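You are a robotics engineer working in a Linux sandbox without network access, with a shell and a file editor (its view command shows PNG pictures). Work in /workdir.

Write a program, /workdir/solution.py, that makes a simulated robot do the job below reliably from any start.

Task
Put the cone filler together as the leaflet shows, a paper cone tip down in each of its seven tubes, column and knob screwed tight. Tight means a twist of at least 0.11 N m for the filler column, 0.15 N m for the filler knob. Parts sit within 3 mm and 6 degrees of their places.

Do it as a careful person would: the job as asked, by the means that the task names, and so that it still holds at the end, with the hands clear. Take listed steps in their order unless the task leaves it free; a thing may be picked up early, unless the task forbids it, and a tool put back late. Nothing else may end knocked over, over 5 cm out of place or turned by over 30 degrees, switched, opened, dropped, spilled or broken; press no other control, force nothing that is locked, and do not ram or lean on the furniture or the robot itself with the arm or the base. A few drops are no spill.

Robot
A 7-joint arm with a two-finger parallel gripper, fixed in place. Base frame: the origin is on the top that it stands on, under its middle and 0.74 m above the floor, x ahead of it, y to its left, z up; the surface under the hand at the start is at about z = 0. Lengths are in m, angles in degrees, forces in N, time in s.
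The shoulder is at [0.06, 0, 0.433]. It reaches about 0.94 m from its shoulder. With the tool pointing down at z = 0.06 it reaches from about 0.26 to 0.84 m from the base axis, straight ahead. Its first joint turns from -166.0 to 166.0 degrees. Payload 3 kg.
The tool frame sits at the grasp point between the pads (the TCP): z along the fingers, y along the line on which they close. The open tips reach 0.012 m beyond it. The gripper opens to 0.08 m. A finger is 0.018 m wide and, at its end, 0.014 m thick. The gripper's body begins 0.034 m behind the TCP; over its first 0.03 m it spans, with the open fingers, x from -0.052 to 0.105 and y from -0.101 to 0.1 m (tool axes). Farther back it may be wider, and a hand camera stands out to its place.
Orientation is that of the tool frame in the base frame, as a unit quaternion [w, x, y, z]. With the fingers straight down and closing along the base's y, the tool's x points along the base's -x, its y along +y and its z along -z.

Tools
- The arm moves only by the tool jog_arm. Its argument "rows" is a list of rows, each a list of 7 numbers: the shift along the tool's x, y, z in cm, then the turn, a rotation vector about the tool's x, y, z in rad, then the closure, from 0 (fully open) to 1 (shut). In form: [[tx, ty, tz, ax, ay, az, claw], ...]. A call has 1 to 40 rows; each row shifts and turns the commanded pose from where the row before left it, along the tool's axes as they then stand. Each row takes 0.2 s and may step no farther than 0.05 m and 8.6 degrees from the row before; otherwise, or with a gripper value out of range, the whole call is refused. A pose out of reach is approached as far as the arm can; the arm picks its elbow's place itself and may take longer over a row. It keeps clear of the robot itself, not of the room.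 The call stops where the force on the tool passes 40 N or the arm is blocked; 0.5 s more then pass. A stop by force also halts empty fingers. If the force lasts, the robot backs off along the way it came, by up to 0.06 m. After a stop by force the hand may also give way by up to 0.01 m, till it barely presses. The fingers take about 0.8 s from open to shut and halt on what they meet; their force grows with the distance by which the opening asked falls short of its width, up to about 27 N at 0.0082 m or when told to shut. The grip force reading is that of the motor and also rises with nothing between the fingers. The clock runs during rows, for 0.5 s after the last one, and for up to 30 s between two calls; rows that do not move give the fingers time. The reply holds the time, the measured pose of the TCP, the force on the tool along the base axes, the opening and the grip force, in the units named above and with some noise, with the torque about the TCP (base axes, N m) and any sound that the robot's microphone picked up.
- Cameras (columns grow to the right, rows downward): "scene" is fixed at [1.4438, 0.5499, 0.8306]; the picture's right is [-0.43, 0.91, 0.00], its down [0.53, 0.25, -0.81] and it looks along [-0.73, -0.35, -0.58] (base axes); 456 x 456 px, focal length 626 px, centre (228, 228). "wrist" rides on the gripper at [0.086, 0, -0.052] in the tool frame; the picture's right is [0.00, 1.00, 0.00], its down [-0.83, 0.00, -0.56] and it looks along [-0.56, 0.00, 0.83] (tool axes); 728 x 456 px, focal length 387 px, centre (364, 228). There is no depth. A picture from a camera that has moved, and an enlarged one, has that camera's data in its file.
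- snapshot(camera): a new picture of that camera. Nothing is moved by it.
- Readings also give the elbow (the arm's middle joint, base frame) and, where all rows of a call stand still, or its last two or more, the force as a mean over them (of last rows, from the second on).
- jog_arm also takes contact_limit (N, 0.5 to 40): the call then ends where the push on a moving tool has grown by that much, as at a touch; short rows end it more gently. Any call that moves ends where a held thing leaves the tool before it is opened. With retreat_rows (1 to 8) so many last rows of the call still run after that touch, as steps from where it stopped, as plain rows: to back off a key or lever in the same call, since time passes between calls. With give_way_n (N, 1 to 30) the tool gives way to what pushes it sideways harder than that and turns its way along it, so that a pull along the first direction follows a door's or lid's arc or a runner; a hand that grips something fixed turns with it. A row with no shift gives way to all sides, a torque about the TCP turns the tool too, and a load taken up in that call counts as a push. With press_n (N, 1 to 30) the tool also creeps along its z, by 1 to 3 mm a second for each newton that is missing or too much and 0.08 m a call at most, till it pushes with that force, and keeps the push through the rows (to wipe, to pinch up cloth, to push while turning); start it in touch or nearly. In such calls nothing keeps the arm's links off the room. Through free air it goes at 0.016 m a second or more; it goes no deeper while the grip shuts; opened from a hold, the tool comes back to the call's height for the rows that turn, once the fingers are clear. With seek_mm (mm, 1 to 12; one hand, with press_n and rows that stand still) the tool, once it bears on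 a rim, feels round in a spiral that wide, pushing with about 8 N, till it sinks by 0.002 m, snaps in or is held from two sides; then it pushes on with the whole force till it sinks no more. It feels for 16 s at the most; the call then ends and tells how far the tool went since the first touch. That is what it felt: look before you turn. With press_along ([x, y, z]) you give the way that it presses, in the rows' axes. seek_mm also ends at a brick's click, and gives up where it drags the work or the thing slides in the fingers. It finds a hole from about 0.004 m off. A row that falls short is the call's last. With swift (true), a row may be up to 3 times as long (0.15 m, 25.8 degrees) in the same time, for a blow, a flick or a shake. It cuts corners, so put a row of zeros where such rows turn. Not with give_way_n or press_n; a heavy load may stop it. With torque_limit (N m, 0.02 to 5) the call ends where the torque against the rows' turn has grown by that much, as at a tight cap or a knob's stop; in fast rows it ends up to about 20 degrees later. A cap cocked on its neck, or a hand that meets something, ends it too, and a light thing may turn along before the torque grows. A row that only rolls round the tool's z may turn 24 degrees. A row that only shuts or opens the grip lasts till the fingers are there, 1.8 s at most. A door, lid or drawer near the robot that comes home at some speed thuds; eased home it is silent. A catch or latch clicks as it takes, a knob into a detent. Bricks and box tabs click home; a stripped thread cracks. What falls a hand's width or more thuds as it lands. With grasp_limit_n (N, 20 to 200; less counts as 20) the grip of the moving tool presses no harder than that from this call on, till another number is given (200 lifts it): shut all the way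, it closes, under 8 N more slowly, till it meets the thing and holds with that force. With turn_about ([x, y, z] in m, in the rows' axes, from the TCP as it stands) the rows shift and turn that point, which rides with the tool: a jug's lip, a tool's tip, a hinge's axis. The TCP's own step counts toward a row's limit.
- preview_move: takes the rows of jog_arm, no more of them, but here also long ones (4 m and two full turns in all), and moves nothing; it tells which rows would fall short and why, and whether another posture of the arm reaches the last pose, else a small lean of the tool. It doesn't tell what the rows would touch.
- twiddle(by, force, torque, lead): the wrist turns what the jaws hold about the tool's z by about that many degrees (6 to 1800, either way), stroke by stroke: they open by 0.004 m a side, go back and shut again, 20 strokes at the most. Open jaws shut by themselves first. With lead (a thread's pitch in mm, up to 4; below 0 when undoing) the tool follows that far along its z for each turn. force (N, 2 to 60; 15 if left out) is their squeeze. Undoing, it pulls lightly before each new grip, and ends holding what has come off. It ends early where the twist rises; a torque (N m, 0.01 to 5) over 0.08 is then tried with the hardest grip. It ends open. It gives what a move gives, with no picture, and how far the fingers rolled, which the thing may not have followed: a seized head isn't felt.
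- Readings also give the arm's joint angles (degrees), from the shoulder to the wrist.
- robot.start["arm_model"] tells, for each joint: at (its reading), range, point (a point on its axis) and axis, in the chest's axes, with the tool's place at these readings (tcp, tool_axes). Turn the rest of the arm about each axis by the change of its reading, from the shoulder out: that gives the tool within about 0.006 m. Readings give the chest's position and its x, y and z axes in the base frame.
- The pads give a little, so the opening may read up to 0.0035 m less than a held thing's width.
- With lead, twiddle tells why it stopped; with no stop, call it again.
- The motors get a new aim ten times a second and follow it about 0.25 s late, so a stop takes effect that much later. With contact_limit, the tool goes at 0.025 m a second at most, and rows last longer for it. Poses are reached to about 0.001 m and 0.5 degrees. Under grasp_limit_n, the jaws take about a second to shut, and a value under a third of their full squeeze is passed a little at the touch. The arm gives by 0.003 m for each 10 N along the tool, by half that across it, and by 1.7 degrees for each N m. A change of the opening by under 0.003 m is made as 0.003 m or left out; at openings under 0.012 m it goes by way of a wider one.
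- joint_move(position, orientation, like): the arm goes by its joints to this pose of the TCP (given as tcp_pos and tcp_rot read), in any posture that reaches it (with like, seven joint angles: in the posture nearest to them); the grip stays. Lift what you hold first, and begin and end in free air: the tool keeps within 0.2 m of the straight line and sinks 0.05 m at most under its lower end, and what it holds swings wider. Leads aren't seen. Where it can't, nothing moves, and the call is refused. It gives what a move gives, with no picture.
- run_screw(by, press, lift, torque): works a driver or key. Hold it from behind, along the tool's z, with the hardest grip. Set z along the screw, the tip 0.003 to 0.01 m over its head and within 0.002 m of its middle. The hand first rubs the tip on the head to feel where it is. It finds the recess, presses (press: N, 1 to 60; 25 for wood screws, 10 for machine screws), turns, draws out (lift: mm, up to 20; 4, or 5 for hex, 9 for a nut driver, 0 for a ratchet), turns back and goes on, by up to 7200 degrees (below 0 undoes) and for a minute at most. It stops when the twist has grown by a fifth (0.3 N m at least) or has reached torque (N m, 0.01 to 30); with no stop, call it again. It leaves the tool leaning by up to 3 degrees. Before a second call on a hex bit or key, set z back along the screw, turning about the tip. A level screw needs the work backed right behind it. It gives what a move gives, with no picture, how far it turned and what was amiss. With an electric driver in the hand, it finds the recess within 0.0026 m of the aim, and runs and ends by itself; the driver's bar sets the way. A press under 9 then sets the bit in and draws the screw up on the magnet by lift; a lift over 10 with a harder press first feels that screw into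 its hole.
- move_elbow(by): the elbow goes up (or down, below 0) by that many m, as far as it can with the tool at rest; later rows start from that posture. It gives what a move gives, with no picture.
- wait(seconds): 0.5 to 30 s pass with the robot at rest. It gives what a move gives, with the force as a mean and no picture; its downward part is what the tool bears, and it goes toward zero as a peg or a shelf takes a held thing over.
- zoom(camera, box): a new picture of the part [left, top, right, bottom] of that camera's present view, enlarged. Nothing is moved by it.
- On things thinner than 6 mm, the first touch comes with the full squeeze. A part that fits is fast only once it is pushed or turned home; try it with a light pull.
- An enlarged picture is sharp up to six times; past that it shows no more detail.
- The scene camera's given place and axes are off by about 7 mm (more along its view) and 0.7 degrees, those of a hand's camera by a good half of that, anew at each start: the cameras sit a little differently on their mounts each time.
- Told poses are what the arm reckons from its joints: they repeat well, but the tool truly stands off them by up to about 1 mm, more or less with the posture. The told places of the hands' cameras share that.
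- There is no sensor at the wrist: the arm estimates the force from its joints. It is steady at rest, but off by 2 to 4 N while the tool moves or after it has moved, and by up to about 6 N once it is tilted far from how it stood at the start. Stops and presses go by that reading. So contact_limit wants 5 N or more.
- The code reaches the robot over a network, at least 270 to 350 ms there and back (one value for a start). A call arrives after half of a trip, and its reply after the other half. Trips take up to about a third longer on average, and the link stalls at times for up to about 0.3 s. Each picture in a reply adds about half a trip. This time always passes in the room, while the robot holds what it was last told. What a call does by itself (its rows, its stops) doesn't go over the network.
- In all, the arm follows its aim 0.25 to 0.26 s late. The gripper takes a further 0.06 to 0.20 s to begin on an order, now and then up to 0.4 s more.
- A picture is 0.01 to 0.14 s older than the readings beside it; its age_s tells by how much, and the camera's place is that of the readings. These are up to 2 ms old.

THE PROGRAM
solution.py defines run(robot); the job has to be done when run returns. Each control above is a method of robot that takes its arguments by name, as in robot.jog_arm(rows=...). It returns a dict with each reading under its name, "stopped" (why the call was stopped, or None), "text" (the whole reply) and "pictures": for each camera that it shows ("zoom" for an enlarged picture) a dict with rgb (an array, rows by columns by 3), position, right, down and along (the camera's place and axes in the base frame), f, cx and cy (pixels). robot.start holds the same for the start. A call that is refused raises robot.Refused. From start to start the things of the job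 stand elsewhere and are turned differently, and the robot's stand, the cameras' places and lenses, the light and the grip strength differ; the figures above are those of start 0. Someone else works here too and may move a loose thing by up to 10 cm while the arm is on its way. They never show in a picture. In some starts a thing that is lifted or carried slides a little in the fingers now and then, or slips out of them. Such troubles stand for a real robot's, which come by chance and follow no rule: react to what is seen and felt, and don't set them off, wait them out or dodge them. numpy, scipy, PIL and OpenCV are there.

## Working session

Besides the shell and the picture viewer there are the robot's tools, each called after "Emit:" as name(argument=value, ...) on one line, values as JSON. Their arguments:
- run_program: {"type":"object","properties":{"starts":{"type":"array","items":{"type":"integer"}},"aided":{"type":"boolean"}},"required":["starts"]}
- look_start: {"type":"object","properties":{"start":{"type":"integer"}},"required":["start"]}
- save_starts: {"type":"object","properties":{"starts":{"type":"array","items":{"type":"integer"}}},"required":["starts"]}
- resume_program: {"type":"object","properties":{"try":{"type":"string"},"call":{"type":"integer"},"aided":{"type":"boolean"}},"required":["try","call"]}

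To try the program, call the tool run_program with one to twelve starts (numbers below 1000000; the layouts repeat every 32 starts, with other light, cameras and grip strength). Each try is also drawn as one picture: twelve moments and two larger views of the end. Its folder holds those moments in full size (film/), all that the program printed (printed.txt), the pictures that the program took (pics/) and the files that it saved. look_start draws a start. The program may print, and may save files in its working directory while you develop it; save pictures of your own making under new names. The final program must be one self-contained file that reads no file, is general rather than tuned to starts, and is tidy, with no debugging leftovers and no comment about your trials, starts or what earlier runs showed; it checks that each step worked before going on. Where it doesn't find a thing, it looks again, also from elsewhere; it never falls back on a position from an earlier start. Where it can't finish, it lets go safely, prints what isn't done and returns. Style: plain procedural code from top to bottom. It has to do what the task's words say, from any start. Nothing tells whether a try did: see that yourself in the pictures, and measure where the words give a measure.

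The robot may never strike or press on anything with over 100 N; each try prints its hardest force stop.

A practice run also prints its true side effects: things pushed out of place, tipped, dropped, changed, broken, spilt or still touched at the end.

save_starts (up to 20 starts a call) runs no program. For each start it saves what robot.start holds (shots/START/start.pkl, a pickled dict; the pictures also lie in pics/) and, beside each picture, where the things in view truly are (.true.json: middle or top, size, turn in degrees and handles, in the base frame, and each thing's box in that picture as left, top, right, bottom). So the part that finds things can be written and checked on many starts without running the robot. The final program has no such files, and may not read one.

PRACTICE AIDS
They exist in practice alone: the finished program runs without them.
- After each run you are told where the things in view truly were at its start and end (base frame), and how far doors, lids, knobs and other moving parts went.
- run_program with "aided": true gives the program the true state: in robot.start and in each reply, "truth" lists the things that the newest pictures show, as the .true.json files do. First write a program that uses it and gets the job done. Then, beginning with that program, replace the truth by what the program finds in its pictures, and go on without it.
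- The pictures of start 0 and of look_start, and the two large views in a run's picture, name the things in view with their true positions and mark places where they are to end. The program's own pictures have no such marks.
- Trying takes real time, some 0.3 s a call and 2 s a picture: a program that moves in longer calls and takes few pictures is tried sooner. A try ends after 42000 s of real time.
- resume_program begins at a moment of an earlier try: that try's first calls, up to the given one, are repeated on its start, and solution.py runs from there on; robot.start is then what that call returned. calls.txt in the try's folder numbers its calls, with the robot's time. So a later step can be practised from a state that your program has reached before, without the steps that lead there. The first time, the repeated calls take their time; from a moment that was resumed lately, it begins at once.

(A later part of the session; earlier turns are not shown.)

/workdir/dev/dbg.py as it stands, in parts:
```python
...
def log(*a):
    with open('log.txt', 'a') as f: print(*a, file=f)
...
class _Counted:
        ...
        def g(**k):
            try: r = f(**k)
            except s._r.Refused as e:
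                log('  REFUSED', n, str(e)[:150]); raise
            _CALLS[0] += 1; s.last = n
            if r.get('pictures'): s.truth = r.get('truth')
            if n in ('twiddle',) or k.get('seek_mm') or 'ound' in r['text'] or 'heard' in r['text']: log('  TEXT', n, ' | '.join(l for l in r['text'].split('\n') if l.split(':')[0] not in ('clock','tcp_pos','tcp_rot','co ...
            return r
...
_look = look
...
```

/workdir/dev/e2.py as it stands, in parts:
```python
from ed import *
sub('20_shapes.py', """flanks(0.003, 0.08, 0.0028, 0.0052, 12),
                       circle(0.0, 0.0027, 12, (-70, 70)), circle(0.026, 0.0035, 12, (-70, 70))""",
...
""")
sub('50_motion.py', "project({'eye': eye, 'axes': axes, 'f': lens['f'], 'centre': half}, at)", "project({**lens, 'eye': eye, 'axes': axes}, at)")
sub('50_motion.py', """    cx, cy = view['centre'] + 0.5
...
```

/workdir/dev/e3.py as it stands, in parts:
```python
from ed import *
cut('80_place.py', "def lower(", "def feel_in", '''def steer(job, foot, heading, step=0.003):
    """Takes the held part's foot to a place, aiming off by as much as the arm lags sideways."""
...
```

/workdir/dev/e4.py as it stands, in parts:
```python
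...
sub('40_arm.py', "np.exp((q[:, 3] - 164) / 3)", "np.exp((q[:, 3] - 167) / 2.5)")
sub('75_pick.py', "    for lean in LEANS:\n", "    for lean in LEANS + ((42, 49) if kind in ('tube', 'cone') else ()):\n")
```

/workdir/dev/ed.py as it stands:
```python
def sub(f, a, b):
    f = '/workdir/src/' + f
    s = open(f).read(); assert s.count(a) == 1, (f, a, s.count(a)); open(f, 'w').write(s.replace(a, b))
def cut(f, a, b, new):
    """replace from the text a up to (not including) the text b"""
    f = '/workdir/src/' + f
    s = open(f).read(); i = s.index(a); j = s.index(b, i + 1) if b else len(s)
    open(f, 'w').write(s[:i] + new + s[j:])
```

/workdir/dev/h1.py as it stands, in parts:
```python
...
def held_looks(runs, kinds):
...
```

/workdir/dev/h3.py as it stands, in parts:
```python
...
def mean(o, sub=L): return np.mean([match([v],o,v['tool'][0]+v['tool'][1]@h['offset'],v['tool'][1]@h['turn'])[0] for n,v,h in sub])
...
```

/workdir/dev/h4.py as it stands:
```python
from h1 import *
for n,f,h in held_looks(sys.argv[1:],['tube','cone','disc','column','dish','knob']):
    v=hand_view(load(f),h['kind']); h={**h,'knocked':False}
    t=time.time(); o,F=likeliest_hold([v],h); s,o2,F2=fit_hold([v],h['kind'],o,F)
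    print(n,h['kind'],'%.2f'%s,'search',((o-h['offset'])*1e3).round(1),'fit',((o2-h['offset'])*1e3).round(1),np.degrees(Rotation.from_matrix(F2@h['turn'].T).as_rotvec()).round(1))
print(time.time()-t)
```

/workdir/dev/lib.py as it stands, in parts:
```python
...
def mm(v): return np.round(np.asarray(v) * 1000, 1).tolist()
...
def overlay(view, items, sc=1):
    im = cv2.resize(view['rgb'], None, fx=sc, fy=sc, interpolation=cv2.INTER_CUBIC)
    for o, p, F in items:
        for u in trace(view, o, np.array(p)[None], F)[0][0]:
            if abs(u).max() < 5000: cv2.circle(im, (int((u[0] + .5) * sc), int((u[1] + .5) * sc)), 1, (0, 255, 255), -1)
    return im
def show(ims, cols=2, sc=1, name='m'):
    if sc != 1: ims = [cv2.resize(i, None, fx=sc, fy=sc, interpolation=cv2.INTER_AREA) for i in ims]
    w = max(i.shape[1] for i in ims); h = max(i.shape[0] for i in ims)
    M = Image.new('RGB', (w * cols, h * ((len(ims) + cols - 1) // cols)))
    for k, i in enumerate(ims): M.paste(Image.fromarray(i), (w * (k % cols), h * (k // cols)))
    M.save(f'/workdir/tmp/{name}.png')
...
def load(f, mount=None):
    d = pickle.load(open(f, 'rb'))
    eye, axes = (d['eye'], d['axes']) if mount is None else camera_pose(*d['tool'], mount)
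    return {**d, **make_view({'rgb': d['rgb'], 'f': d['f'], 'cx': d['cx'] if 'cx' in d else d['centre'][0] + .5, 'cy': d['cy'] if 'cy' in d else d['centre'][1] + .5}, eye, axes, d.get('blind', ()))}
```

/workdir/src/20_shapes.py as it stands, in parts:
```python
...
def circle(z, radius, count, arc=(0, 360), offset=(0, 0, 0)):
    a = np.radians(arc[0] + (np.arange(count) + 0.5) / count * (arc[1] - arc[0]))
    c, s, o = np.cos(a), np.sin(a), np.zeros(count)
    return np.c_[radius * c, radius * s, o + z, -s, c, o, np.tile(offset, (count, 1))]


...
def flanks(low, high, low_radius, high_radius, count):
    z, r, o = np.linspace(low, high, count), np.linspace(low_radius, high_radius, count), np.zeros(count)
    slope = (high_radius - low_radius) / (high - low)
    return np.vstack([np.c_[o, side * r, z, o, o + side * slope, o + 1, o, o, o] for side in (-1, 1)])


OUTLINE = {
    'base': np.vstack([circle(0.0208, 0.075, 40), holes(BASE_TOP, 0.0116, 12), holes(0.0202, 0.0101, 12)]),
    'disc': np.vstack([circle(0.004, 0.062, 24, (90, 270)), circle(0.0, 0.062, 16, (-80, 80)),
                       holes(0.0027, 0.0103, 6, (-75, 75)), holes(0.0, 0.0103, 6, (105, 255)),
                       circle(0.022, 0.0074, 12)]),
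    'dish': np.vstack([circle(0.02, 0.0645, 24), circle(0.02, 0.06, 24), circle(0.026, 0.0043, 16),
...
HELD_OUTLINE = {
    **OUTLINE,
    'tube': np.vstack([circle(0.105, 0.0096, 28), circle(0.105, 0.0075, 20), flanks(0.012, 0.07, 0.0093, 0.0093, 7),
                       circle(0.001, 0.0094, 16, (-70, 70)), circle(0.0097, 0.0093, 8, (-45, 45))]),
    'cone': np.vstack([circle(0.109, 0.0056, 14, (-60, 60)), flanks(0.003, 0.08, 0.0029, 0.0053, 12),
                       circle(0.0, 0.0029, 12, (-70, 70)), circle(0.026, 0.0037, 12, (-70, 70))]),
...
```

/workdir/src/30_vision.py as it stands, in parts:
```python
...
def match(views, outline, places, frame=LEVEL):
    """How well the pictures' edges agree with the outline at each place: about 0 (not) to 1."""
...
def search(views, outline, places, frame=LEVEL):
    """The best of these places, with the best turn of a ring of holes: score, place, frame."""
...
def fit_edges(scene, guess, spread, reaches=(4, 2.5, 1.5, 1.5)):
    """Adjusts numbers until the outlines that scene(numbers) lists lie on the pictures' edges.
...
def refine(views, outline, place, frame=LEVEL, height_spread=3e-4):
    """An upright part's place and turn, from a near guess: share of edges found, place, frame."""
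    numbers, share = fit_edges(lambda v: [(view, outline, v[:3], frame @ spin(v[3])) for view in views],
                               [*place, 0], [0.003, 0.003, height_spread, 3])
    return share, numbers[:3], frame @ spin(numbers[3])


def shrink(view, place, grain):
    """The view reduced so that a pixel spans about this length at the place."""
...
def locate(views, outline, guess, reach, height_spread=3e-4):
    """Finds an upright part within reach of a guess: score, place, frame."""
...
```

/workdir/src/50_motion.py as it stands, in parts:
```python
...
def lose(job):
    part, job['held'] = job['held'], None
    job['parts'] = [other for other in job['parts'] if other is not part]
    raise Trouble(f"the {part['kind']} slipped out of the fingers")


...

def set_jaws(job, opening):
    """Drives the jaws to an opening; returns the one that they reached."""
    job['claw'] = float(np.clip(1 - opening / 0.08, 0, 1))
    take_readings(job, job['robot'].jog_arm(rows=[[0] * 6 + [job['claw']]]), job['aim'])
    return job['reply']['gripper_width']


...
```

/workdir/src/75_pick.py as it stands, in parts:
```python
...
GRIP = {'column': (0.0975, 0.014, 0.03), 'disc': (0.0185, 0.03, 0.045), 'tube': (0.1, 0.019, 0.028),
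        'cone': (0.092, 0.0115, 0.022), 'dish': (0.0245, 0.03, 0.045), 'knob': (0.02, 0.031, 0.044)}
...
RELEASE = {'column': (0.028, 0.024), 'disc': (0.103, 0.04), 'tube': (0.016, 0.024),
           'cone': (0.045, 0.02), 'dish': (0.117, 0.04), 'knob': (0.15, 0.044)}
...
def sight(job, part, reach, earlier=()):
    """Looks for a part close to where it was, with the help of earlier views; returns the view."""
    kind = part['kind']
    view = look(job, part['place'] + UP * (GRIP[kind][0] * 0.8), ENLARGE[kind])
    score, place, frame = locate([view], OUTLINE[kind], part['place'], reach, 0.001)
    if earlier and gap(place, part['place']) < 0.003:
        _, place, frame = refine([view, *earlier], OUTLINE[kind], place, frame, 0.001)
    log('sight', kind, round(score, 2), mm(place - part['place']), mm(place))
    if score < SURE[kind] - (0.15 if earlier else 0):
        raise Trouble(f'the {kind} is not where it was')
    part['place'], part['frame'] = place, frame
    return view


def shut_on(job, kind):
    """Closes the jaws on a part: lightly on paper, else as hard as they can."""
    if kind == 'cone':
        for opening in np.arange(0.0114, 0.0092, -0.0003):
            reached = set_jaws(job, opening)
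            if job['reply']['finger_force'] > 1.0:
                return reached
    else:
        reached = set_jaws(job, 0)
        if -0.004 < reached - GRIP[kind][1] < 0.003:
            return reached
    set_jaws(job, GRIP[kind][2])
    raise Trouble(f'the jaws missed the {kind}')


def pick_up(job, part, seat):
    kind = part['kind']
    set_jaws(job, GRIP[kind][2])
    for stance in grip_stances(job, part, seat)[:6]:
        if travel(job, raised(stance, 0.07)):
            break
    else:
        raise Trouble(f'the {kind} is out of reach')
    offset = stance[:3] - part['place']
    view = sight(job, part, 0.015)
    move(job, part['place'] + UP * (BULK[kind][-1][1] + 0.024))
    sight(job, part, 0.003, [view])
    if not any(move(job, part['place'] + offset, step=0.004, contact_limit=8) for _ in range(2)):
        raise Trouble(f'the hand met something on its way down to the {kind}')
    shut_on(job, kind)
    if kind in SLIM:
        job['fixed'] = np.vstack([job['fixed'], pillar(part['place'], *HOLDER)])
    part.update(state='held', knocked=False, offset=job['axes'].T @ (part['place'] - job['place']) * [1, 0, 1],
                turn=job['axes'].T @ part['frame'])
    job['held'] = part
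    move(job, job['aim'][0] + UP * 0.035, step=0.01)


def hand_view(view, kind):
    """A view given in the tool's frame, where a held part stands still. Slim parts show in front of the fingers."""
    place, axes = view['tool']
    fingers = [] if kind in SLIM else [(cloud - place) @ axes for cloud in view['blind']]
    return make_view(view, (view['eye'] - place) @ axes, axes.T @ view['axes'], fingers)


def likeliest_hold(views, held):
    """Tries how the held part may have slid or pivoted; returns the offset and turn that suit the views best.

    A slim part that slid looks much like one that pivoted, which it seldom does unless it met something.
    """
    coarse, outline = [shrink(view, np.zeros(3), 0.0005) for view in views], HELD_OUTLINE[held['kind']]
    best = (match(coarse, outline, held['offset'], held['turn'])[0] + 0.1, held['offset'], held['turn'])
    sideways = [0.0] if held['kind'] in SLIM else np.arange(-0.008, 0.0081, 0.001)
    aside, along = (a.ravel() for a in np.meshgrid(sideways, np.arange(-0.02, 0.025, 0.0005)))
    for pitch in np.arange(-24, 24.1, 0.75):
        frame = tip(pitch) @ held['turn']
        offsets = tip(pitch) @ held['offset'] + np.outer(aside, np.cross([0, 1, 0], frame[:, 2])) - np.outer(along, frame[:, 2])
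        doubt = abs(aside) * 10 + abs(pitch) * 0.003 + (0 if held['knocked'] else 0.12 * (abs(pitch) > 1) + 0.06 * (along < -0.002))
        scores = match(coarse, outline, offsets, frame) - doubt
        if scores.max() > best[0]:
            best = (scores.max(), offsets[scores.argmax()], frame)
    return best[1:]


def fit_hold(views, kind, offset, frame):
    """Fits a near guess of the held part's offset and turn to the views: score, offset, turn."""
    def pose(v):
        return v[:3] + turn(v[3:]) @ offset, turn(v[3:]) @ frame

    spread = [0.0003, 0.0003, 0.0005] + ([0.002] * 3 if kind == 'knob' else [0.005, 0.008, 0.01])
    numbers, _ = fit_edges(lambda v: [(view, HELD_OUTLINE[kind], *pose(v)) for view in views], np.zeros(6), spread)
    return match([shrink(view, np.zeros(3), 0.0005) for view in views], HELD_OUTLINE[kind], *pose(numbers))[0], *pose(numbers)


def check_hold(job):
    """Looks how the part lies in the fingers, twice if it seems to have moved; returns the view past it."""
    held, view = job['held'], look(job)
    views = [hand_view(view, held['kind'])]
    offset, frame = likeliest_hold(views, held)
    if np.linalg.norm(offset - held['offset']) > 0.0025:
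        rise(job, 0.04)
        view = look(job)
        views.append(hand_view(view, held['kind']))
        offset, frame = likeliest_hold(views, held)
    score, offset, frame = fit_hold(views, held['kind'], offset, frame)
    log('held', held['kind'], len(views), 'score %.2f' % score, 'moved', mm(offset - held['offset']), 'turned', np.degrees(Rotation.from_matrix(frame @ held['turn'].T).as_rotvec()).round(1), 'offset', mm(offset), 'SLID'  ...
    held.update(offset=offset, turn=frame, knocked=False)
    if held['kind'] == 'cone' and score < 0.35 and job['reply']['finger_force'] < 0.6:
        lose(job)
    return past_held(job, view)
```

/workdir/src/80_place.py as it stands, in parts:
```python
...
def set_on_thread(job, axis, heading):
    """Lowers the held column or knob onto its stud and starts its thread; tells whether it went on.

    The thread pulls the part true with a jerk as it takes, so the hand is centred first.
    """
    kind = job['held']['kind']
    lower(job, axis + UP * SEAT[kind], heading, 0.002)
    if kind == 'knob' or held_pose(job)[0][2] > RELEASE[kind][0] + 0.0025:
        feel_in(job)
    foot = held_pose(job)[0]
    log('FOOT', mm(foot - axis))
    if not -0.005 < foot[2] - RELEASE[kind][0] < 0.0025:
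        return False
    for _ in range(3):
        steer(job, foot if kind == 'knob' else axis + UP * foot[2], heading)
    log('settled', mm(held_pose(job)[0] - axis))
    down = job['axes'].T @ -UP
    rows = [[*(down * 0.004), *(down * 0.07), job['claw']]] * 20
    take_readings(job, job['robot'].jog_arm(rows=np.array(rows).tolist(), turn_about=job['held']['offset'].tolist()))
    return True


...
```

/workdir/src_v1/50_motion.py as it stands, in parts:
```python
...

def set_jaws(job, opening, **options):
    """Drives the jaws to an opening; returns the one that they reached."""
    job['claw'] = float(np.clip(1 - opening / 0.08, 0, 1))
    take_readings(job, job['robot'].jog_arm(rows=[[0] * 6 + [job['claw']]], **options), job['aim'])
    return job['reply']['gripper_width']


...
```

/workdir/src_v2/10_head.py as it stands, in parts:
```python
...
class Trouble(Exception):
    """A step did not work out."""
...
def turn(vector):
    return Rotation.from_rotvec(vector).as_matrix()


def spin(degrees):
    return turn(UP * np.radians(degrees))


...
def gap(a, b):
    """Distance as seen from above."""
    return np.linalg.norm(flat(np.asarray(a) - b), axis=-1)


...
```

View /workdir/tmp/m.png

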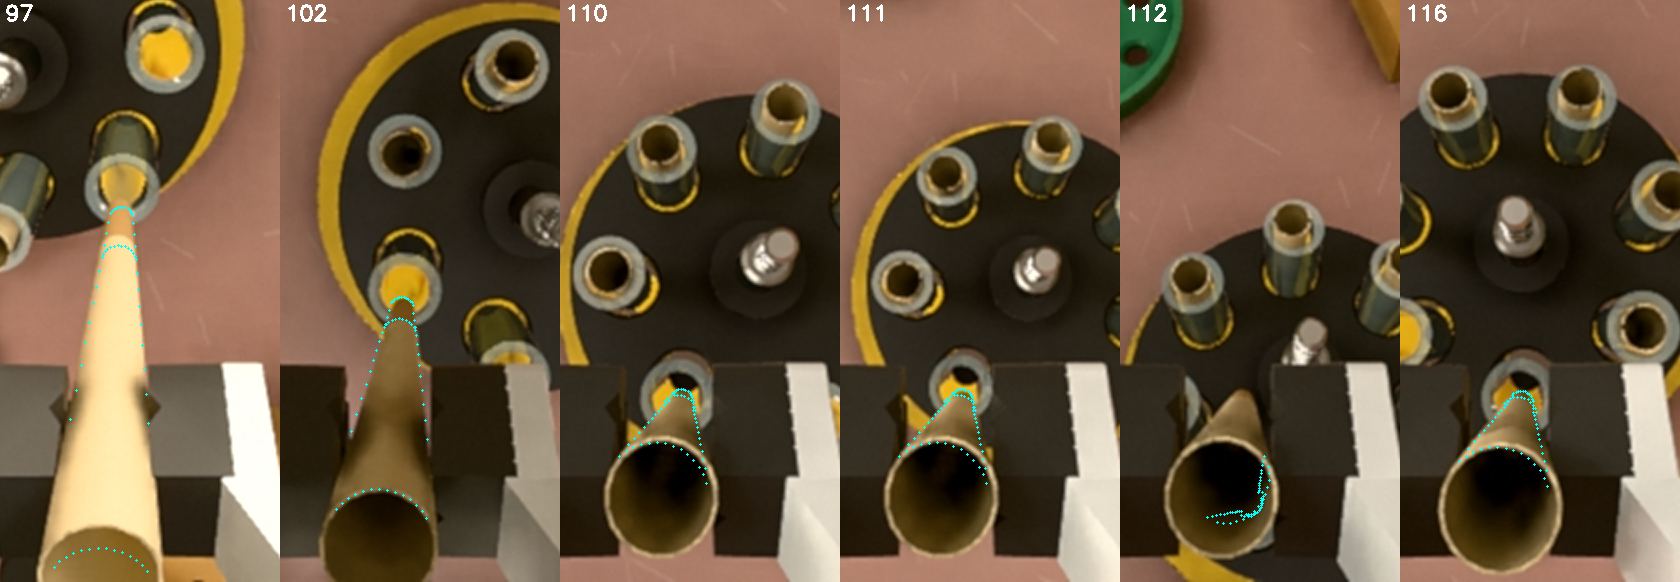

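```bash
cd /workdir; cat > dev/tr.py <<'EOF'
import sys,re,glob,json,numpy as np
for d in sorted(glob.glob(f'/workdir/runs/{sys.argv[1]}*')):
    n=int(d.split('start')[1]); th=json.load(open(f'/workdir/shots/{n%32}/pics/000_scene.true.json'))['things']
    print(d); L=open(d+'/log.txt').read().split('STEP ')
    for s in L[1:]:
        if not s.startswith(tuple(sys.argv[2:])): continue
        sg=re.findall(r'sight \w+ ([\d.]+) (\[.*?\]) (\[.*?\])',s); tr=re.findall(r'true (?:paper cone|cone tube) (\[.*?\]) tilt (\S+)',s); g=re.findall(r'grips \[\([\d.]+, \[(.*?), (.*?)\]',s)
        if not sg or not tr: continue
        p=np.array(eval(sg[-1][2])); t=min(th,key=lambda t:np.linalg.norm(np.array(t['centre'][:2])*1e3-p[:2]))
        print('  ',s[:8],'lean',g[0][1],'z',[eval(x[2])[2] for x in sg],'err',(p[:2]-np.array(t['centre'][:2])*1e3).round(1).tolist(),'hand',[x[0] for x in tr],tr[0][1])
EOF
python3 dev/tr.py 034 cone; python3 dev/tr.py 034_start[23] tube
```

```text
/workdir/runs/034_start0
   cone 0 0 lean 0.0 z [4.7, 5.1] err [-0.3, 0.5] hand ['[0.1, -0.2, -1.5]'] 0
   cone 1 0 lean 0.0 z [5.4, 5.8] err [-0.7, 0.1] hand ['[0.5, 0.2, -0.7]'] 0
   cone 2 0 lean 7.0 z [4.8, 4.7] err [0.4, 0.7] hand ['[0.6, -0.6, -1.4]'] 0
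   cone 3 0 lean 7.0 z [5.0, 3.7] err [0.7, 1.7] hand ['[2.0, -0.6, -1.7]'] 0
   cone 4 0 lean 14.0 z [4.4, 4.9] err [0.1, 0.6] hand ['[0.9, 0.3, -0.6]'] 1
   cone 5 0 lean 14.0 z [4.9, 4.7] err [-0.3, 1.1] hand ['[0.8, 0.0, -1.1]'] 0
   cone 6 0 lean 21.0 z [4.8, 4.4] err [0.3, 0.9] hand ['[1.4, -0.7, -1.6]'] 0
/workdir/runs/034_start2
   cone 0 0 lean 14.0 z [3.9, 4.9] err [0.1, 0.0] hand ['[1.0, 1.1, -1.9]'] 0
   cone 1 0 lean 28.0 z [4.5, 6.5] err [-0.3, 0.3] hand ['[-0.9, -0.6, 0.9]'] 0
   cone 2 2 lean 21.0 z [4.5, 3.5] err [2.4, -1.4] hand ['[3.9, -0.2, -0.6]', '[4.6, -0.8, -0.7]'] 1
   cone 3 0 lean 35.0 z [3.8, 5.4] err [0.0, -0.3] hand ['[-0.3, 0.3, -0.5]'] 0
   cone 4 0 lean 35.0 z [3.7, 5.8] err [0.2, 0.5] hand ['[0.2, 0.0, -0.6]'] 0
   cone 5 0 lean 49.0 z [8.0, 10.7] err [-0.3, 0.5] hand ['[-3.4, 0.2, 2.4]', '[-4.0, 0.4, 2.3]', '[22.0, -1.6, -2.5]'] 0
   cone 6 0 lean 49.0 z [2.7, 4.2] err [-0.3, 0.2] hand ['[1.4, 0.2, -1.5]'] 0
/workdir/runs/034_start3
   cone 0 0 lean 0.0 z [4.8, 6.8] err [-0.3, 0.1] hand ['[-0.7, -1.2, -0.0]'] 1
   cone 1 0 lean 0.0 z [5.1, 6.8] err [0.0, 0.6] hand ['[-1.1, -0.1, 0.4]'] 0
   cone 2 0 lean 0.0 z [5.3, 6.6] err [0.5, 0.6] hand ['[0.4, -0.7, 0.6]'] 0
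   cone 3 0 lean 0.0 z [5.5, 4.0] err [2.6, 0.2] hand ['[3.1, -0.5, -2.4]'] 0
   cone 4 0 lean 0.0 z [4.9, 4.7] err [1.7, 1.8] hand ['[1.3, 0.2, -1.7]'] 0
   cone 5 0 lean 0.0 z [5.1, 9.4] err [-0.8, 3.5] hand ['[-2.5, -0.8, 2.9]'] 0
   cone 6 0 lean 0.0 z [5.5, 4.3] err [1.8, 0.2] hand ['[1.4, -0.6, -1.6]'] 0
/workdir/runs/034_start4
   cone 0 0 lean 7.0 z [4.9, 6.6] err [-0.2, 0.6] hand ['[-0.2, 0.5, 0.3]'] 0
   cone 1 0 lean 14.0 z [4.8, 5.8] err [0.3, 0.8] hand ['[0.5, -0.1, 0.2]'] 0
   cone 2 0 lean 14.0 z [5.2, 5.1] err [0.2, 1.3] hand ['[1.2, -0.3, -0.2]'] 0
   cone 3 0 lean 21.0 z [4.8, 5.0] err [-38.0, -16.9] hand ['[0.1, 0.2, -0.7]'] 0
   cone 4 0 lean 21.0 z [4.8, 6.1] err [-0.5, 0.4] hand ['[-0.6, -0.9, 0.2]'] 0
   cone 5 0 lean 28.0 z [5.0, 4.8] err [-0.1, 1.2] hand ['[1.4, -0.4, -1.1]'] 1
   cone 6 0 lean 28.0 z [7.9, 6.7] err [-0.3, 0.8] hand ['[0.0, 0.2, 0.6]'] 0
/workdir/runs/034_start2
   tube 0 1 lean 14.0 z [6.0, 4.9] err [0.0, 0.2] hand ['[0.6, -0.1, -1.4]', '[0.2, 0.1, -0.3]'] 0
   tube 1 0 lean 14.0 z [6.4, 6.8] err [-0.5, 0.6] hand ['[-0.8, 0.4, 1.0]', '[-0.7, -0.2, -0.1]'] 0
   tube 2 0 lean 14.0 z [6.6, 7.0] err [-0.1, 0.0] hand ['[-0.5, 0.4, 0.6]', '[-0.4, 0.7, 0.6]'] 0
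   tube 3 0 lean 14.0 z [6.8, 6.6] err [0.0, 0.7] hand ['[-0.7, -0.7, 0.7]', '[-1.2, -0.1, 0.5]'] 0
   tube 4 0 lean 14.0 z [6.8, 5.8] err [-0.1, -0.1] hand ['[0.6, 0.0, -0.5]', '[0.1, -0.6, 0.2]'] 0
   tube 5 0 lean 14.0 z [6.6, 5.9] err [-0.5, -0.2] hand ['[-0.2, 0.2, 0.3]', '[-0.2, 0.3, 0.2]'] 0
   tube 6 0 lean 28.0 z [6.5, 5.8] err [-0.2, 0.5] hand ['[0.6, 0.4, -0.8]', '[-0.6, 0.1, 0.3]'] 0
/workdir/runs/034_start3
   tube 0 0 lean 35.0 z [5.7, 6.0] err [0.3, 1.1] hand ['[0.5, -0.4, 0.1]', '[-0.2, -0.8, -0.1]'] 0
   tube 1 0 lean 42.0 z [5.9, 6.1] err [0.2, 1.0] hand ['[0.1, 0.0, 0.2]', '[0.3, 0.6, 0.3]'] 1
   tube 2 0 lean 42.0 z [5.7, 5.5] err [-0.3, 0.7] hand ['[0.9, -0.3, -0.7]', '[0.2, -0.5, 1.0]'] 0
   tube 3 0 lean 42.0 z [5.8, 6.2] err [-0.6, 0.8] hand ['[-0.5, -0.6, -0.4]', '[-0.8, -0.1, -0.0]'] 1
   tube 4 0 lean 49.0 z [6.3, 6.1] err [0.7, 1.2] hand ['[-1.1, -0.5, -0.2]', '[-0.7, -0.3, 0.0]'] 0
   tube 5 0 lean 49.0 z [5.9, 6.2] err [0.3, 0.6] hand ['[-0.5, 0.0, -0.1]', '[-1.2, -1.6, 0.1]'] 0
   tube 6 0 lean 49.0 z [6.1, 6.7] err [0.4, 0.0] hand ['[0.5, -0.8, 1.0]', '[-1.3, -0.9, 0.4]'] 1
```

```bash
cd /workdir/dev; grep -h "held dish\|held disc\|sight di" ../runs/034*/log.txt | cut -c1-130; python3 - <<'EOF'
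from lib import *
print(sorted({(t['name'],t['foot_top_z'][0]) for i in range(16) for t in json.load(open(f'/workdir/shots/{i}/pics/000_scene.true.json'))['things'] if 'foot_top_z' in t}))
ims=[]
for r,i in (('034_start3',90),('034_start3',91),('034_start3',92),('034_start3',24)):
    v=load(f'/workdir/runs/{r}/{i:03d}_look.pkl'); h=[p for p in v['parts'] if p['state']=='held']; pl,ax=v['tool']
    it=[(HELD_OUTLINE[h[0]['kind']], pl+ax@h[0]['offset'], ax@h[0]['turn'])] if h else [(OUTLINE['dish'],p['place'],p['frame']) for p in v['parts'] if p['kind']=='dish']
    ims.append(overlay(v,it,1))
show(ims,2)
EOF
```

```text
sight disc 0.96 [-0.5, -0.5, 0.1] [731.6, 35.5, 0.1]
sight disc 0.89 [0.0, -0.1, 0.3] [731.6, 35.4, 0.4]
held disc 1 score 0.78 moved [0.9, 0.1, 0.6] turned [-0.   1.5  0.1] offset [0.6, 0.1, 18.5] 
sight dish 0.87 [-0.4, 1.2, -0.8] [271.8, 47.1, -0.8]
sight dish 0.83 [-0.2, -0.1, 0.2] [271.6, 46.9, -0.7]
held dish 1 score 0.72 moved [0.1, 0.2, -0.2] turned [ 0.1 -0.2 -0.1] offset [-9.6, 0.2, 25.2] 
sight disc 0.89 [0.7, -1.0, 0.5] [455.3, -540.5, 0.5]
sight disc 0.83 [-0.0, -0.0, 0.0] [455.3, -540.5, 0.5]
held disc 1 score 0.75 moved [-0.2, 0.2, 0.6] turned [-0.   0.1 -0.2] offset [0.1, 0.2, 19.4] 
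sight dish 0.85 [1.9, 0.8, -0.8] [102.4, -208.8, -0.8]
sight dish 0.85 [0.0, -0.2, -0.0] [102.4, -209.0, -0.8]
held dish 1 score 0.76 moved [0.4, 0.1, 0.1] turned [-0.1  0.1  0.1] offset [-16.2, 0.1, 23.4] 
sight disc 0.94 [-1.2, -1.8, 0.7] [235.2, 85.2, 0.7]
sight disc 0.82 [-0.1, 0.2, 0.2] [235.1, 85.3, 0.9]
held disc 1 score 0.59 moved [0.6, 0.2, 0.7] turned [ 0.1  0.5 -0. ] offset [-12.4, 0.2, 19.6] 
sight dish 0.88 [-0.2, -1.6, -0.6] [660.8, 50.1, -0.6]
sight dish 0.85 [-0.1, -0.1, 0.0] [660.7, 50.0, -0.6]
held dish 1 score 0.41 moved [-0.0, 0.0, 0.8] turned [ 0.   0.1 -0.7] offset [0.4, 0.0, 25.5] 
held dish 1 score 0.38 moved [-0.7, 0.2, 0.1] turned [-0.5 -2.1 -0.1] offset [-0.4, 0.3, 25.6] 
held dish 1 score 0.40 moved [-0.4, 0.1, -0.1] turned [-0.2 -1.  -0.5] offset [-0.7, 0.3, 25.6] 
held dish 1 score 0.40 moved [-0.2, -0.1, -0.2] turned [ 0.3 -0.5 -0.5] offset [-0.9, 0.2, 25.4] 
sight disc 0.94 [-0.2, -2.1, 0.7] [486.9, 458.4, 0.7]
sight disc 0.91 [0.0, -0.1, 0.8] [487.0, 458.3, 1.4]
held disc 1 score 0.72 moved [0.2, -0.0, 1.7] turned [-0.2 -0.1  0. ] offset [0.4, -0.0, 20.6] 
sight dish 0.88 [-1.2, -0.0, -0.7] [210.1, 194.3, -0.7]
sight dish 0.85 [-0.2, -0.1, -0.0] [209.9, 194.2, -0.7]
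held dish 1 score 0.78 moved [0.1, 0.1, -0.1] turned [-0.4 -0.1  0.2] offset [-16.5, 0.1, 23.1] 
[('cone tube', 0.006), ('filler base', 0.0), ('filling dish', 0.0), ('guide disc', 0.0), ('paper cone', 0.006)]
```

View /workdir/tmp/m.png

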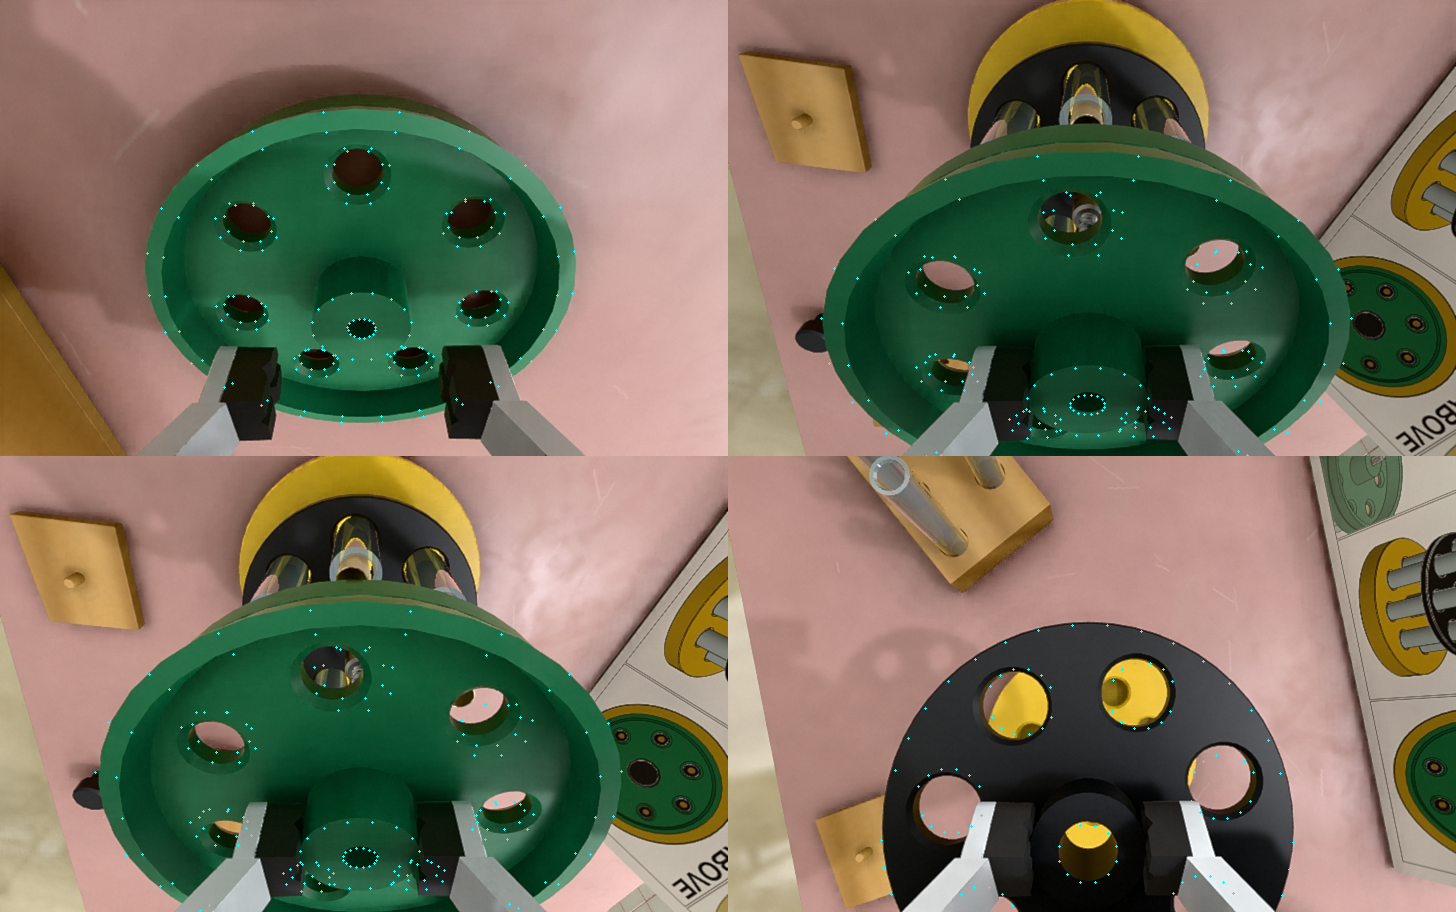

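```bash
cd /workdir; sed -n '/STEP column/,/look 18/p' runs/034_start0/log.txt | sed -E 's/ q \[[^]]*\]//; s/ M \[[^]]*\]//' | cut -c1-120 | tail -11; cd dev; cat > h5.py <<'EOF'
from lib import *
import re
# radius scan of the cone's rim in sightings, height held at nominal
for st in (0,2,3,4):
    L=open(f'/workdir/runs/034_start{st}/log.txt').read()
    idx=[int(m) for m in re.findall(r'look (\d+)\nsight cone',L)]; P=[np.array(eval(m))/1e3 for m in re.findall(r'sight cone [\d.]+ \[.*?\] (\[.*?\])',L)]
    acc=[]
    for i,p in list(zip(idx,P))[1::2][:5]:
        v=load(f'/workdir/runs/034_start{st}/{i:03d}_look.pkl'); p[2]=0.006
        _,p,_=locate([v],OUTLINE['cone'],p,0.004,1e-5)
        acc.append([match([v],circle(0.109,r,40),p)[0] for r in np.arange(0.0048,0.0066,0.00015)])
    print(st,np.mean(acc,0).round(2))
print((np.arange(0.0048,0.0066,0.00015)*1e3).round(2))
EOF
python3 h5.py
```

```text
sight column 0.67 [0.6, 0.5, -1.7] [468.0, 258.9, 8.1]
  #42 jog_ t78 [469.3, 259.0, 105.4, 32.0, 0.1] F [1.5, -0.5, 0.8] w 0.03 0.0  
  #43 jog_ t80 [469.2, 258.9, 105.4, 32.0, 0.1] F [1.3, -0.7, 0.4] w 0.0131 26.8  
  #44 jog_ t81 [468.4, 258.8, 139.8, 32.0, 0.1] F [-1.0, 1.3, -3.4] w 0.0072 27.1  
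ends [(0.1, [105.0, 0.0]), (0.3, [117.0, 0.0]), (0.5, [93.0, 0.0])]
way 14.6 0.282 15.2
  #45 join t84 [475.9, 182.8, 282.5, 61.3, 0.1] F [-0.4, -0.7, -2.7] w 0.0072 27.3  
  #46 join t86 [487.4, 70.6, 272.1, -255.0, 0.1] F [-1.6, 1.7, -3.4] w 0.0072 26.9  
  #47 jog_ t91 [487.8, 69.9, 177.2, -255.0, 0.1] F [1.7, 0.0, -2.7] w 0.0072 27.0  
lowered [0.2, -0.5, -0.1]
  look 18
0 [0.26 0.45 0.59 0.66 0.73 0.77 0.71 0.65 0.64 0.59 0.44 0.24 0.08]
2 [0.38 0.62 0.81 0.88 0.9  0.91 0.88 0.79 0.73 0.67 0.54 0.31 0.08]
3 [0.4  0.65 0.83 0.92 0.95 0.96 0.93 0.81 0.68 0.65 0.6  0.47 0.3 ]
4 [0.21 0.39 0.62 0.74 0.79 0.81 0.79 0.72 0.7  0.65 0.48 0.25 0.08]
[4.8  4.95 5.1  5.25 5.4  5.55 5.7  5.85 6.   6.15 6.3  6.45 6.6 ]
```

```bash
cd /workdir; grep -l "left the tool" runs/0[0-2]*/log.txt runs/0[0-2]*/printed.txt 2>/dev/null; f=$(grep -l "left the tool" runs/0[0-2]*/log.txt | head -1); grep -B9 -A1 -m1 "left the tool" $f | sed -E 's/ q \[[^]]*\]//; s/ M \[[^]]*\]//' | cut -c1-170
```

```text
runs/024_start1/log.txt
  #581 jog_ t1149 [48.4, -308.5, 24.3, -91.9, -0.0] F [1.5, 1.1, 1.8] w 0.0451 0.0  
  #582 jog_ t1151 [48.5, -308.3, 24.4, -91.9, -0.0] F [2.2, 1.3, 1.7] w 0.0296 35.0  
  #583 jog_ t1152 [48.6, -307.7, 59.0, -91.9, -0.0] F [0.6, 0.3, -3.9] w 0.0296 34.6  
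  look 18
held [0.3, -0.3, -0.1] [-0.18 -0.27 -0.01] 0.76 offset [0.2, -0.3, 24.5] score [0.61]
MARK picked 584 cpu 9
ends [(np.float64(7.3), [193.0, 0.0]), (np.float64(7.5), [90.0, 0.0]), (np.float64(8.0), [141.0, 0.0])]
  #585 join t1155 [48.0, -307.8, 179.3, -91.9, -0.0] F [-0.8, -0.4, -2.8] w 0.0296 35.3  
  #586 join t1157 [49.1, -308.1, 280.1, -91.9, -0.0] F [-0.4, -0.3, -2.7] w 0.0296 35.0  
  TEXT joint_move heard: thud | stopped: the held thing left the tool; the commanded pose is now the measured one
  #587 join t1158 [48.4, -353.5, 283.8, -109.3, 0.1] F [-0.5, 0.7, -0.3] w 0.0 19.4 NOT the held thing left the tool; the commanded pose is now the measured one
```

```bash
cd /workdir/dev; cat > e5.py <<'EOF'
from ed import *
sub('20_shapes.py', "circle(0.109, 0.0056, 14, (-60, 60)), flanks(0.003, 0.08, 0.0029, 0.0053, 12)", "circle(0.109, 0.0056, 32), flanks(0.003, 0.08, 0.0029, 0.0053, 12)")
sub('75_pick.py', """    score, place, frame = locate([view], OUTLINE[kind], part['place'], reach, 0.001)
    if earlier and gap(place, part['place']) < 0.003:
        _, place, frame = refine([view, *earlier], OUTLINE[kind], place, frame, 0.001)
""", """    score, place, frame = locate([view], OUTLINE[kind], part['place'], reach, 2e-5)
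    if earlier and gap(place, part['place']) < 0.003:
        _, place, frame = refine([view, *earlier], OUTLINE[kind], place, frame, 2e-5)
""")
cut('75_pick.py', "def shut_on", "def pick_up", '''def shut_on(job, kind):
    """Closes the jaws on a part: on paper as lightly as they can, else with all their force."""
    width = set_jaws(job, 0, grasp_limit_n=20 if kind == 'cone' else 200)
    if not -0.004 < width - GRIP[kind][1] < 0.003:
        set_jaws(job, GRIP[kind][2])
        raise Trouble(f'the jaws missed the {kind}')


''')
sub('50_motion.py', "def set_jaws(job, opening):", "def set_jaws(job, opening, **options):")
sub('50_motion.py', "rows=[[0] * 6 + [job['claw']]]), job['aim'])", "rows=[[0] * 6 + [job['claw']]], **options), job['aim'])")
sub('75_pick.py', "np.arange(-0.02, 0.025, 0.0005)", "np.arange(-0.02, 0.04, 0.0005)")
sub('75_pick.py', """    coarse, outline = [shrink(view, np.zeros(3), 0.0005) for view in views], HELD_OUTLINE[held['kind']]
    best = (match(coarse, outline, held['offset'], held['turn'])[0] + 0.1, held['offset'], held['turn'])
""", """    coarse, whole = [shrink(view, np.zeros(3), 0.0005) for view in views], HELD_OUTLINE[held['kind']]
    outline = whole[~whole[:, 6:].any(1)]
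    best = (match(coarse, outline, held['offset'], held['turn'])[0] + 0.1, held['offset'], held['turn'])
""")
sub('75_pick.py', "    return best[1:]\n", "    return search(coarse, whole, *best[1:])[1:]\n")
sub('75_pick.py', "turn(v[3:]) @ offset, turn(v[3:]) @ frame\n", "turn(v[3:6]) @ offset, turn(v[3:6]) @ frame @ spin(v[6])\n")
sub('75_pick.py', "[0.005, 0.008, 0.01])\n", "[0.005, 0.008, 0.005]) + [3]\n")
sub('75_pick.py', "np.zeros(6), spread)", "np.zeros(7), spread)")
sub('75_pick.py', """    if held['kind'] == 'cone' and score < 0.35 and job['reply']['finger_force'] < 0.6:
        lose(job)
""", "")
sub('80_place.py', "    if not -0.005 < foot[2] - RELEASE[kind][0] < 0.0025:\n", "    if not -0.005 < foot[2] - RELEASE[kind][0] < 0.0025 or (kind == 'column' and gap(foot, axis) > 0.002):\n")
EOF
python3 e5.py; python3 h4.py 034 | grep -vE "(tube|cone) 0\.[5-9].* search \[0\. 0\. 0\.\]" | cut -c1-120
```

```text
start0:018 column 0.61 search [ 1.6 -0.  26.5] fit [ 2.9 -0.5 26. ] [0.4 1.2 0. ]
start0:019 column 0.62 search [ 1.6 -0.  26.5] fit [ 2.9 -0.4 26. ] [0.4 1.2 0. ]
start0:020 column 0.61 search [ 1.6 -0.  26.5] fit [ 2.8 -0.5 26.1] [0.5 1.2 0. ]
start0:021 column 0.58 search [ 1.6 -0.  26.5] fit [ 2.8 -0.4 26.1] [0.4 1.2 0. ]
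start0:022 column 0.61 search [ 1.6 -0.  26.5] fit [ 2.9 -0.5 26. ] [0.5 1.2 0. ]
start0:027 disc 0.73 search [ 1.  -0.   0.5] fit [0.3 0.1 0.9] [ 0.  -0.3  0.1]
start0:036 tube 0.47 search [0. 0. 0.] fit [ 0.2 -0.4  0.5] [0.2 0.  0.1]
start0:041 tube 0.51 search [-0.4  0.   1.5] fit [-0.1  0.2  1.4] [ 0.   0.2 -0. ]
start0:042 tube 0.65 search [-0.4  0.   1.5] fit [-0.2  0.4  1.3] [0.  0.1 0. ]
start0:046 tube 0.68 search [-0.5  0.   1.9] fit [-0.7  0.4  1.7] [-0.  -0.2 -0. ]
start0:047 tube 0.65 search [-1.8  0.   1.6] fit [-0.8  0.4  1.5] [-0.  -0.3 -0. ]
start0:057 tube 0.69 search [-1.5 -0.   0.6] fit [-1.2 -0.2  0.8] [ 0.2 -0.6  0.1]
start0:082 cone 0.47 search [0. 0. 0.] fit [-0.4  0.5  0.2] [-0.1 -0.2 -0. ]
start0:086 cone 0.33 search [0. 0. 0.] fit [ 0.1 -0.2 -0.1] [0.2 0.1 0.1]
start0:090 cone 0.44 search [0. 0. 0.] fit [ 0.1  0.2 -0.1] [0.  0.1 0. ]
start0:094 dish 0.72 search [0. 0. 0.] fit [ 0.1  0.2 -0.2] [ 0.1 -0.2 -0.1]
start0:098 knob 0.27 search [0. 0. 0.] fit [-0.   0.2 -0.3] [-0.  0. -0.]
start2:018 column 0.50 search [0. 0. 0.] fit [-0.4  0.   0.4] [ 0.1 -0.2 -0. ]
start2:019 column 0.50 search [0. 0. 0.] fit [-0.4  0.1  0.4] [ 0.2 -0.2 -0. ]
start2:024 disc 0.75 search [0. 0. 0.] fit [-0.1  0.2  0.6] [-0.   0.1 -0.2]
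start2:097 cone 0.73 search [ 0.1 -0.   3.2] fit [ 0.2 -0.4  3.3] [0.3 0.8 0.1]
start2:098 cone 0.88 search [ 0.1 -0.   3.2] fit [ 0.1 -0.5  3.2] [0.3 0.6 0.1]
start2:110 cone 0.69 search [-44.6   0.1  -0.8] fit [-44.9   0.7  -1.7] [ -0.2 -13.7  -0.3]
start2:111 cone 0.67 search [-44.6   0.1  -0.8] fit [-45.    0.6  -1.7] [ -0.2 -13.9  -0.4]
start2:120 dish 0.76 search [0. 0. 0.] fit [0.4 0.1 0.1] [-0.1  0.   0.1]
start2:124 knob 0.76 search [0. 0. 0.] fit [-0.1  0.1 -0. ] [-0.   0.1 -0. ]
start3:018 column 0.64 search [0. 0. 0.] fit [-0.6 -0.5  0.1] [ 0.1 -0.3  0. ]
start3:019 column 0.63 search [0. 0. 0.] fit [-0.5 -0.5  0.2] [ 0.1 -0.2  0. ]
start3:024 disc 0.83 search [1.4 0.  0.3] fit [0.5 0.1 0.5] [ 1.8  0.7 -2.8]
start3:091 dish 0.71 search [0. 0. 1.] fit [-0.1  0.1  0.8] [ 0.   0.  -4.1]
start3:092 dish 0.70 search [-0.3  0.   1. ] fit [-0.8  0.3  0.9] [-0.3 -2.2 -7.6]
start3:093 dish 0.73 search [-0.3  0.   1.5] fit [-1.1  0.3  0.9] [-0.4 -3.1 -8. ]
start3:094 dish 0.75 search [-1.3  0.   1. ] fit [-1.2  0.2  0.7] [ 0.  -3.5 -9.6]
start4:018 column 0.61 search [0. 0. 0.] fit [ 0.7 -0.  -0.1] [-0.1  0.3 -0. ]
start4:019 column 0.61 search [0. 0. 0.] fit [ 0.7 -0.1  0. ] [-0.1  0.4 -0. ]
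start4:024 disc 0.71 search [ 0.7 -0.   1. ] fit [ 0.2 -0.   1.7] [-0.2 -0.2 -0. ]
start4:053 tube 0.66 search [-0.4  0.   1.5] fit [ 0.1 -0.7  0.7] [ 0.4 -0.2  0.1]
start4:089 cone 0.42 search [0. 0. 0.] fit [-0.4 -0.4 -0.2] [ 0.1 -0.2  0. ]
start4:101 dish 0.78 search [0. 0. 0.] fit [ 0.1  0.1 -0.1] [-0.4 -0.1  0.2]
start4:105 knob 0.67 search [ 1. -0. -1.] fit [ 0.9  0.2 -1.2] [-0.  0.  0.]
0.9420969486236572
```

```bash
cd /workdir/dev; cat > h6.py <<'EOF'
from h1 import *
ims=[]
for n,f,h in held_looks(['034_start0','034_start2'],['column']):
    v=hand_view(load(f),'column'); h={**h,'knocked':False}
    o,F=likeliest_hold([v],h); res=[]
    for ax in (-0.003,0,0.003):
        def pose(x): return x[:3]+turn(x[3:6])@o, turn(x[3:6])@F
        x,sh=fit_edges(lambda x:[(v,HELD_OUTLINE['column'],*pose(x))],[ax,0,-ax*0.6,0,ax*10,0],[.004,.0005,.004,.005,.05,.005])
        o2,F2=pose(x); res.append((mm(o2[[0,2]]),round(np.degrees(np.arctan2(F2[0,2],-F2[2,2])),1),round(sh,2)))
    print(n,res)
    if n in('start0:018','start0:022','start2:018'): ims.append(overlay(v,[(HELD_OUTLINE['column'],o2,F2)],3)[380:,3*364-150:3*364+150])
show(ims,3)
EOF
python3 h6.py | sed 's/np.float64//g'
```

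```text
start0:018 [([-3.8, 125.7], (1.1), (0.41)), ([4.1, 121.2], (-0.1), (0.74)), ([10.7, 124.7], (-4.5), (0.61))]
start0:019 [([-3.5, 127.3], (-0.4), (0.42)), ([4.0, 121.3], (-0.1), (0.74)), ([10.5, 124.8], (-4.4), (0.66))]
start0:020 [([-2.8, 125.3], (0.2), (0.35)), ([4.1, 121.2], (-0.1), (0.72)), ([10.0, 124.7], (-4.1), (0.66))]
start0:021 [([-1.5, 117.4], (3.9), (0.59)), ([3.9, 121.6], (-0.2), (0.74)), ([9.4, 124.5], (-3.6), (0.65))]
start0:022 [([-1.4, 117.1], (4.1), (0.57)), ([4.0, 121.2], (-0.1), (0.74)), ([9.6, 124.5], (-3.7), (0.61))]
start2:018 [([-4.9, 98.2], (2.1), (0.71)), ([-0.8, 98.9], (-0.7), (0.79)), ([4.7, 99.5], (-4.5), (0.73))]
start2:019 [([-5.9, 98.8], (2.2), (0.63)), ([-0.7, 98.8], (-0.7), (0.73)), ([4.7, 99.2], (-4.3), (0.73))]
```

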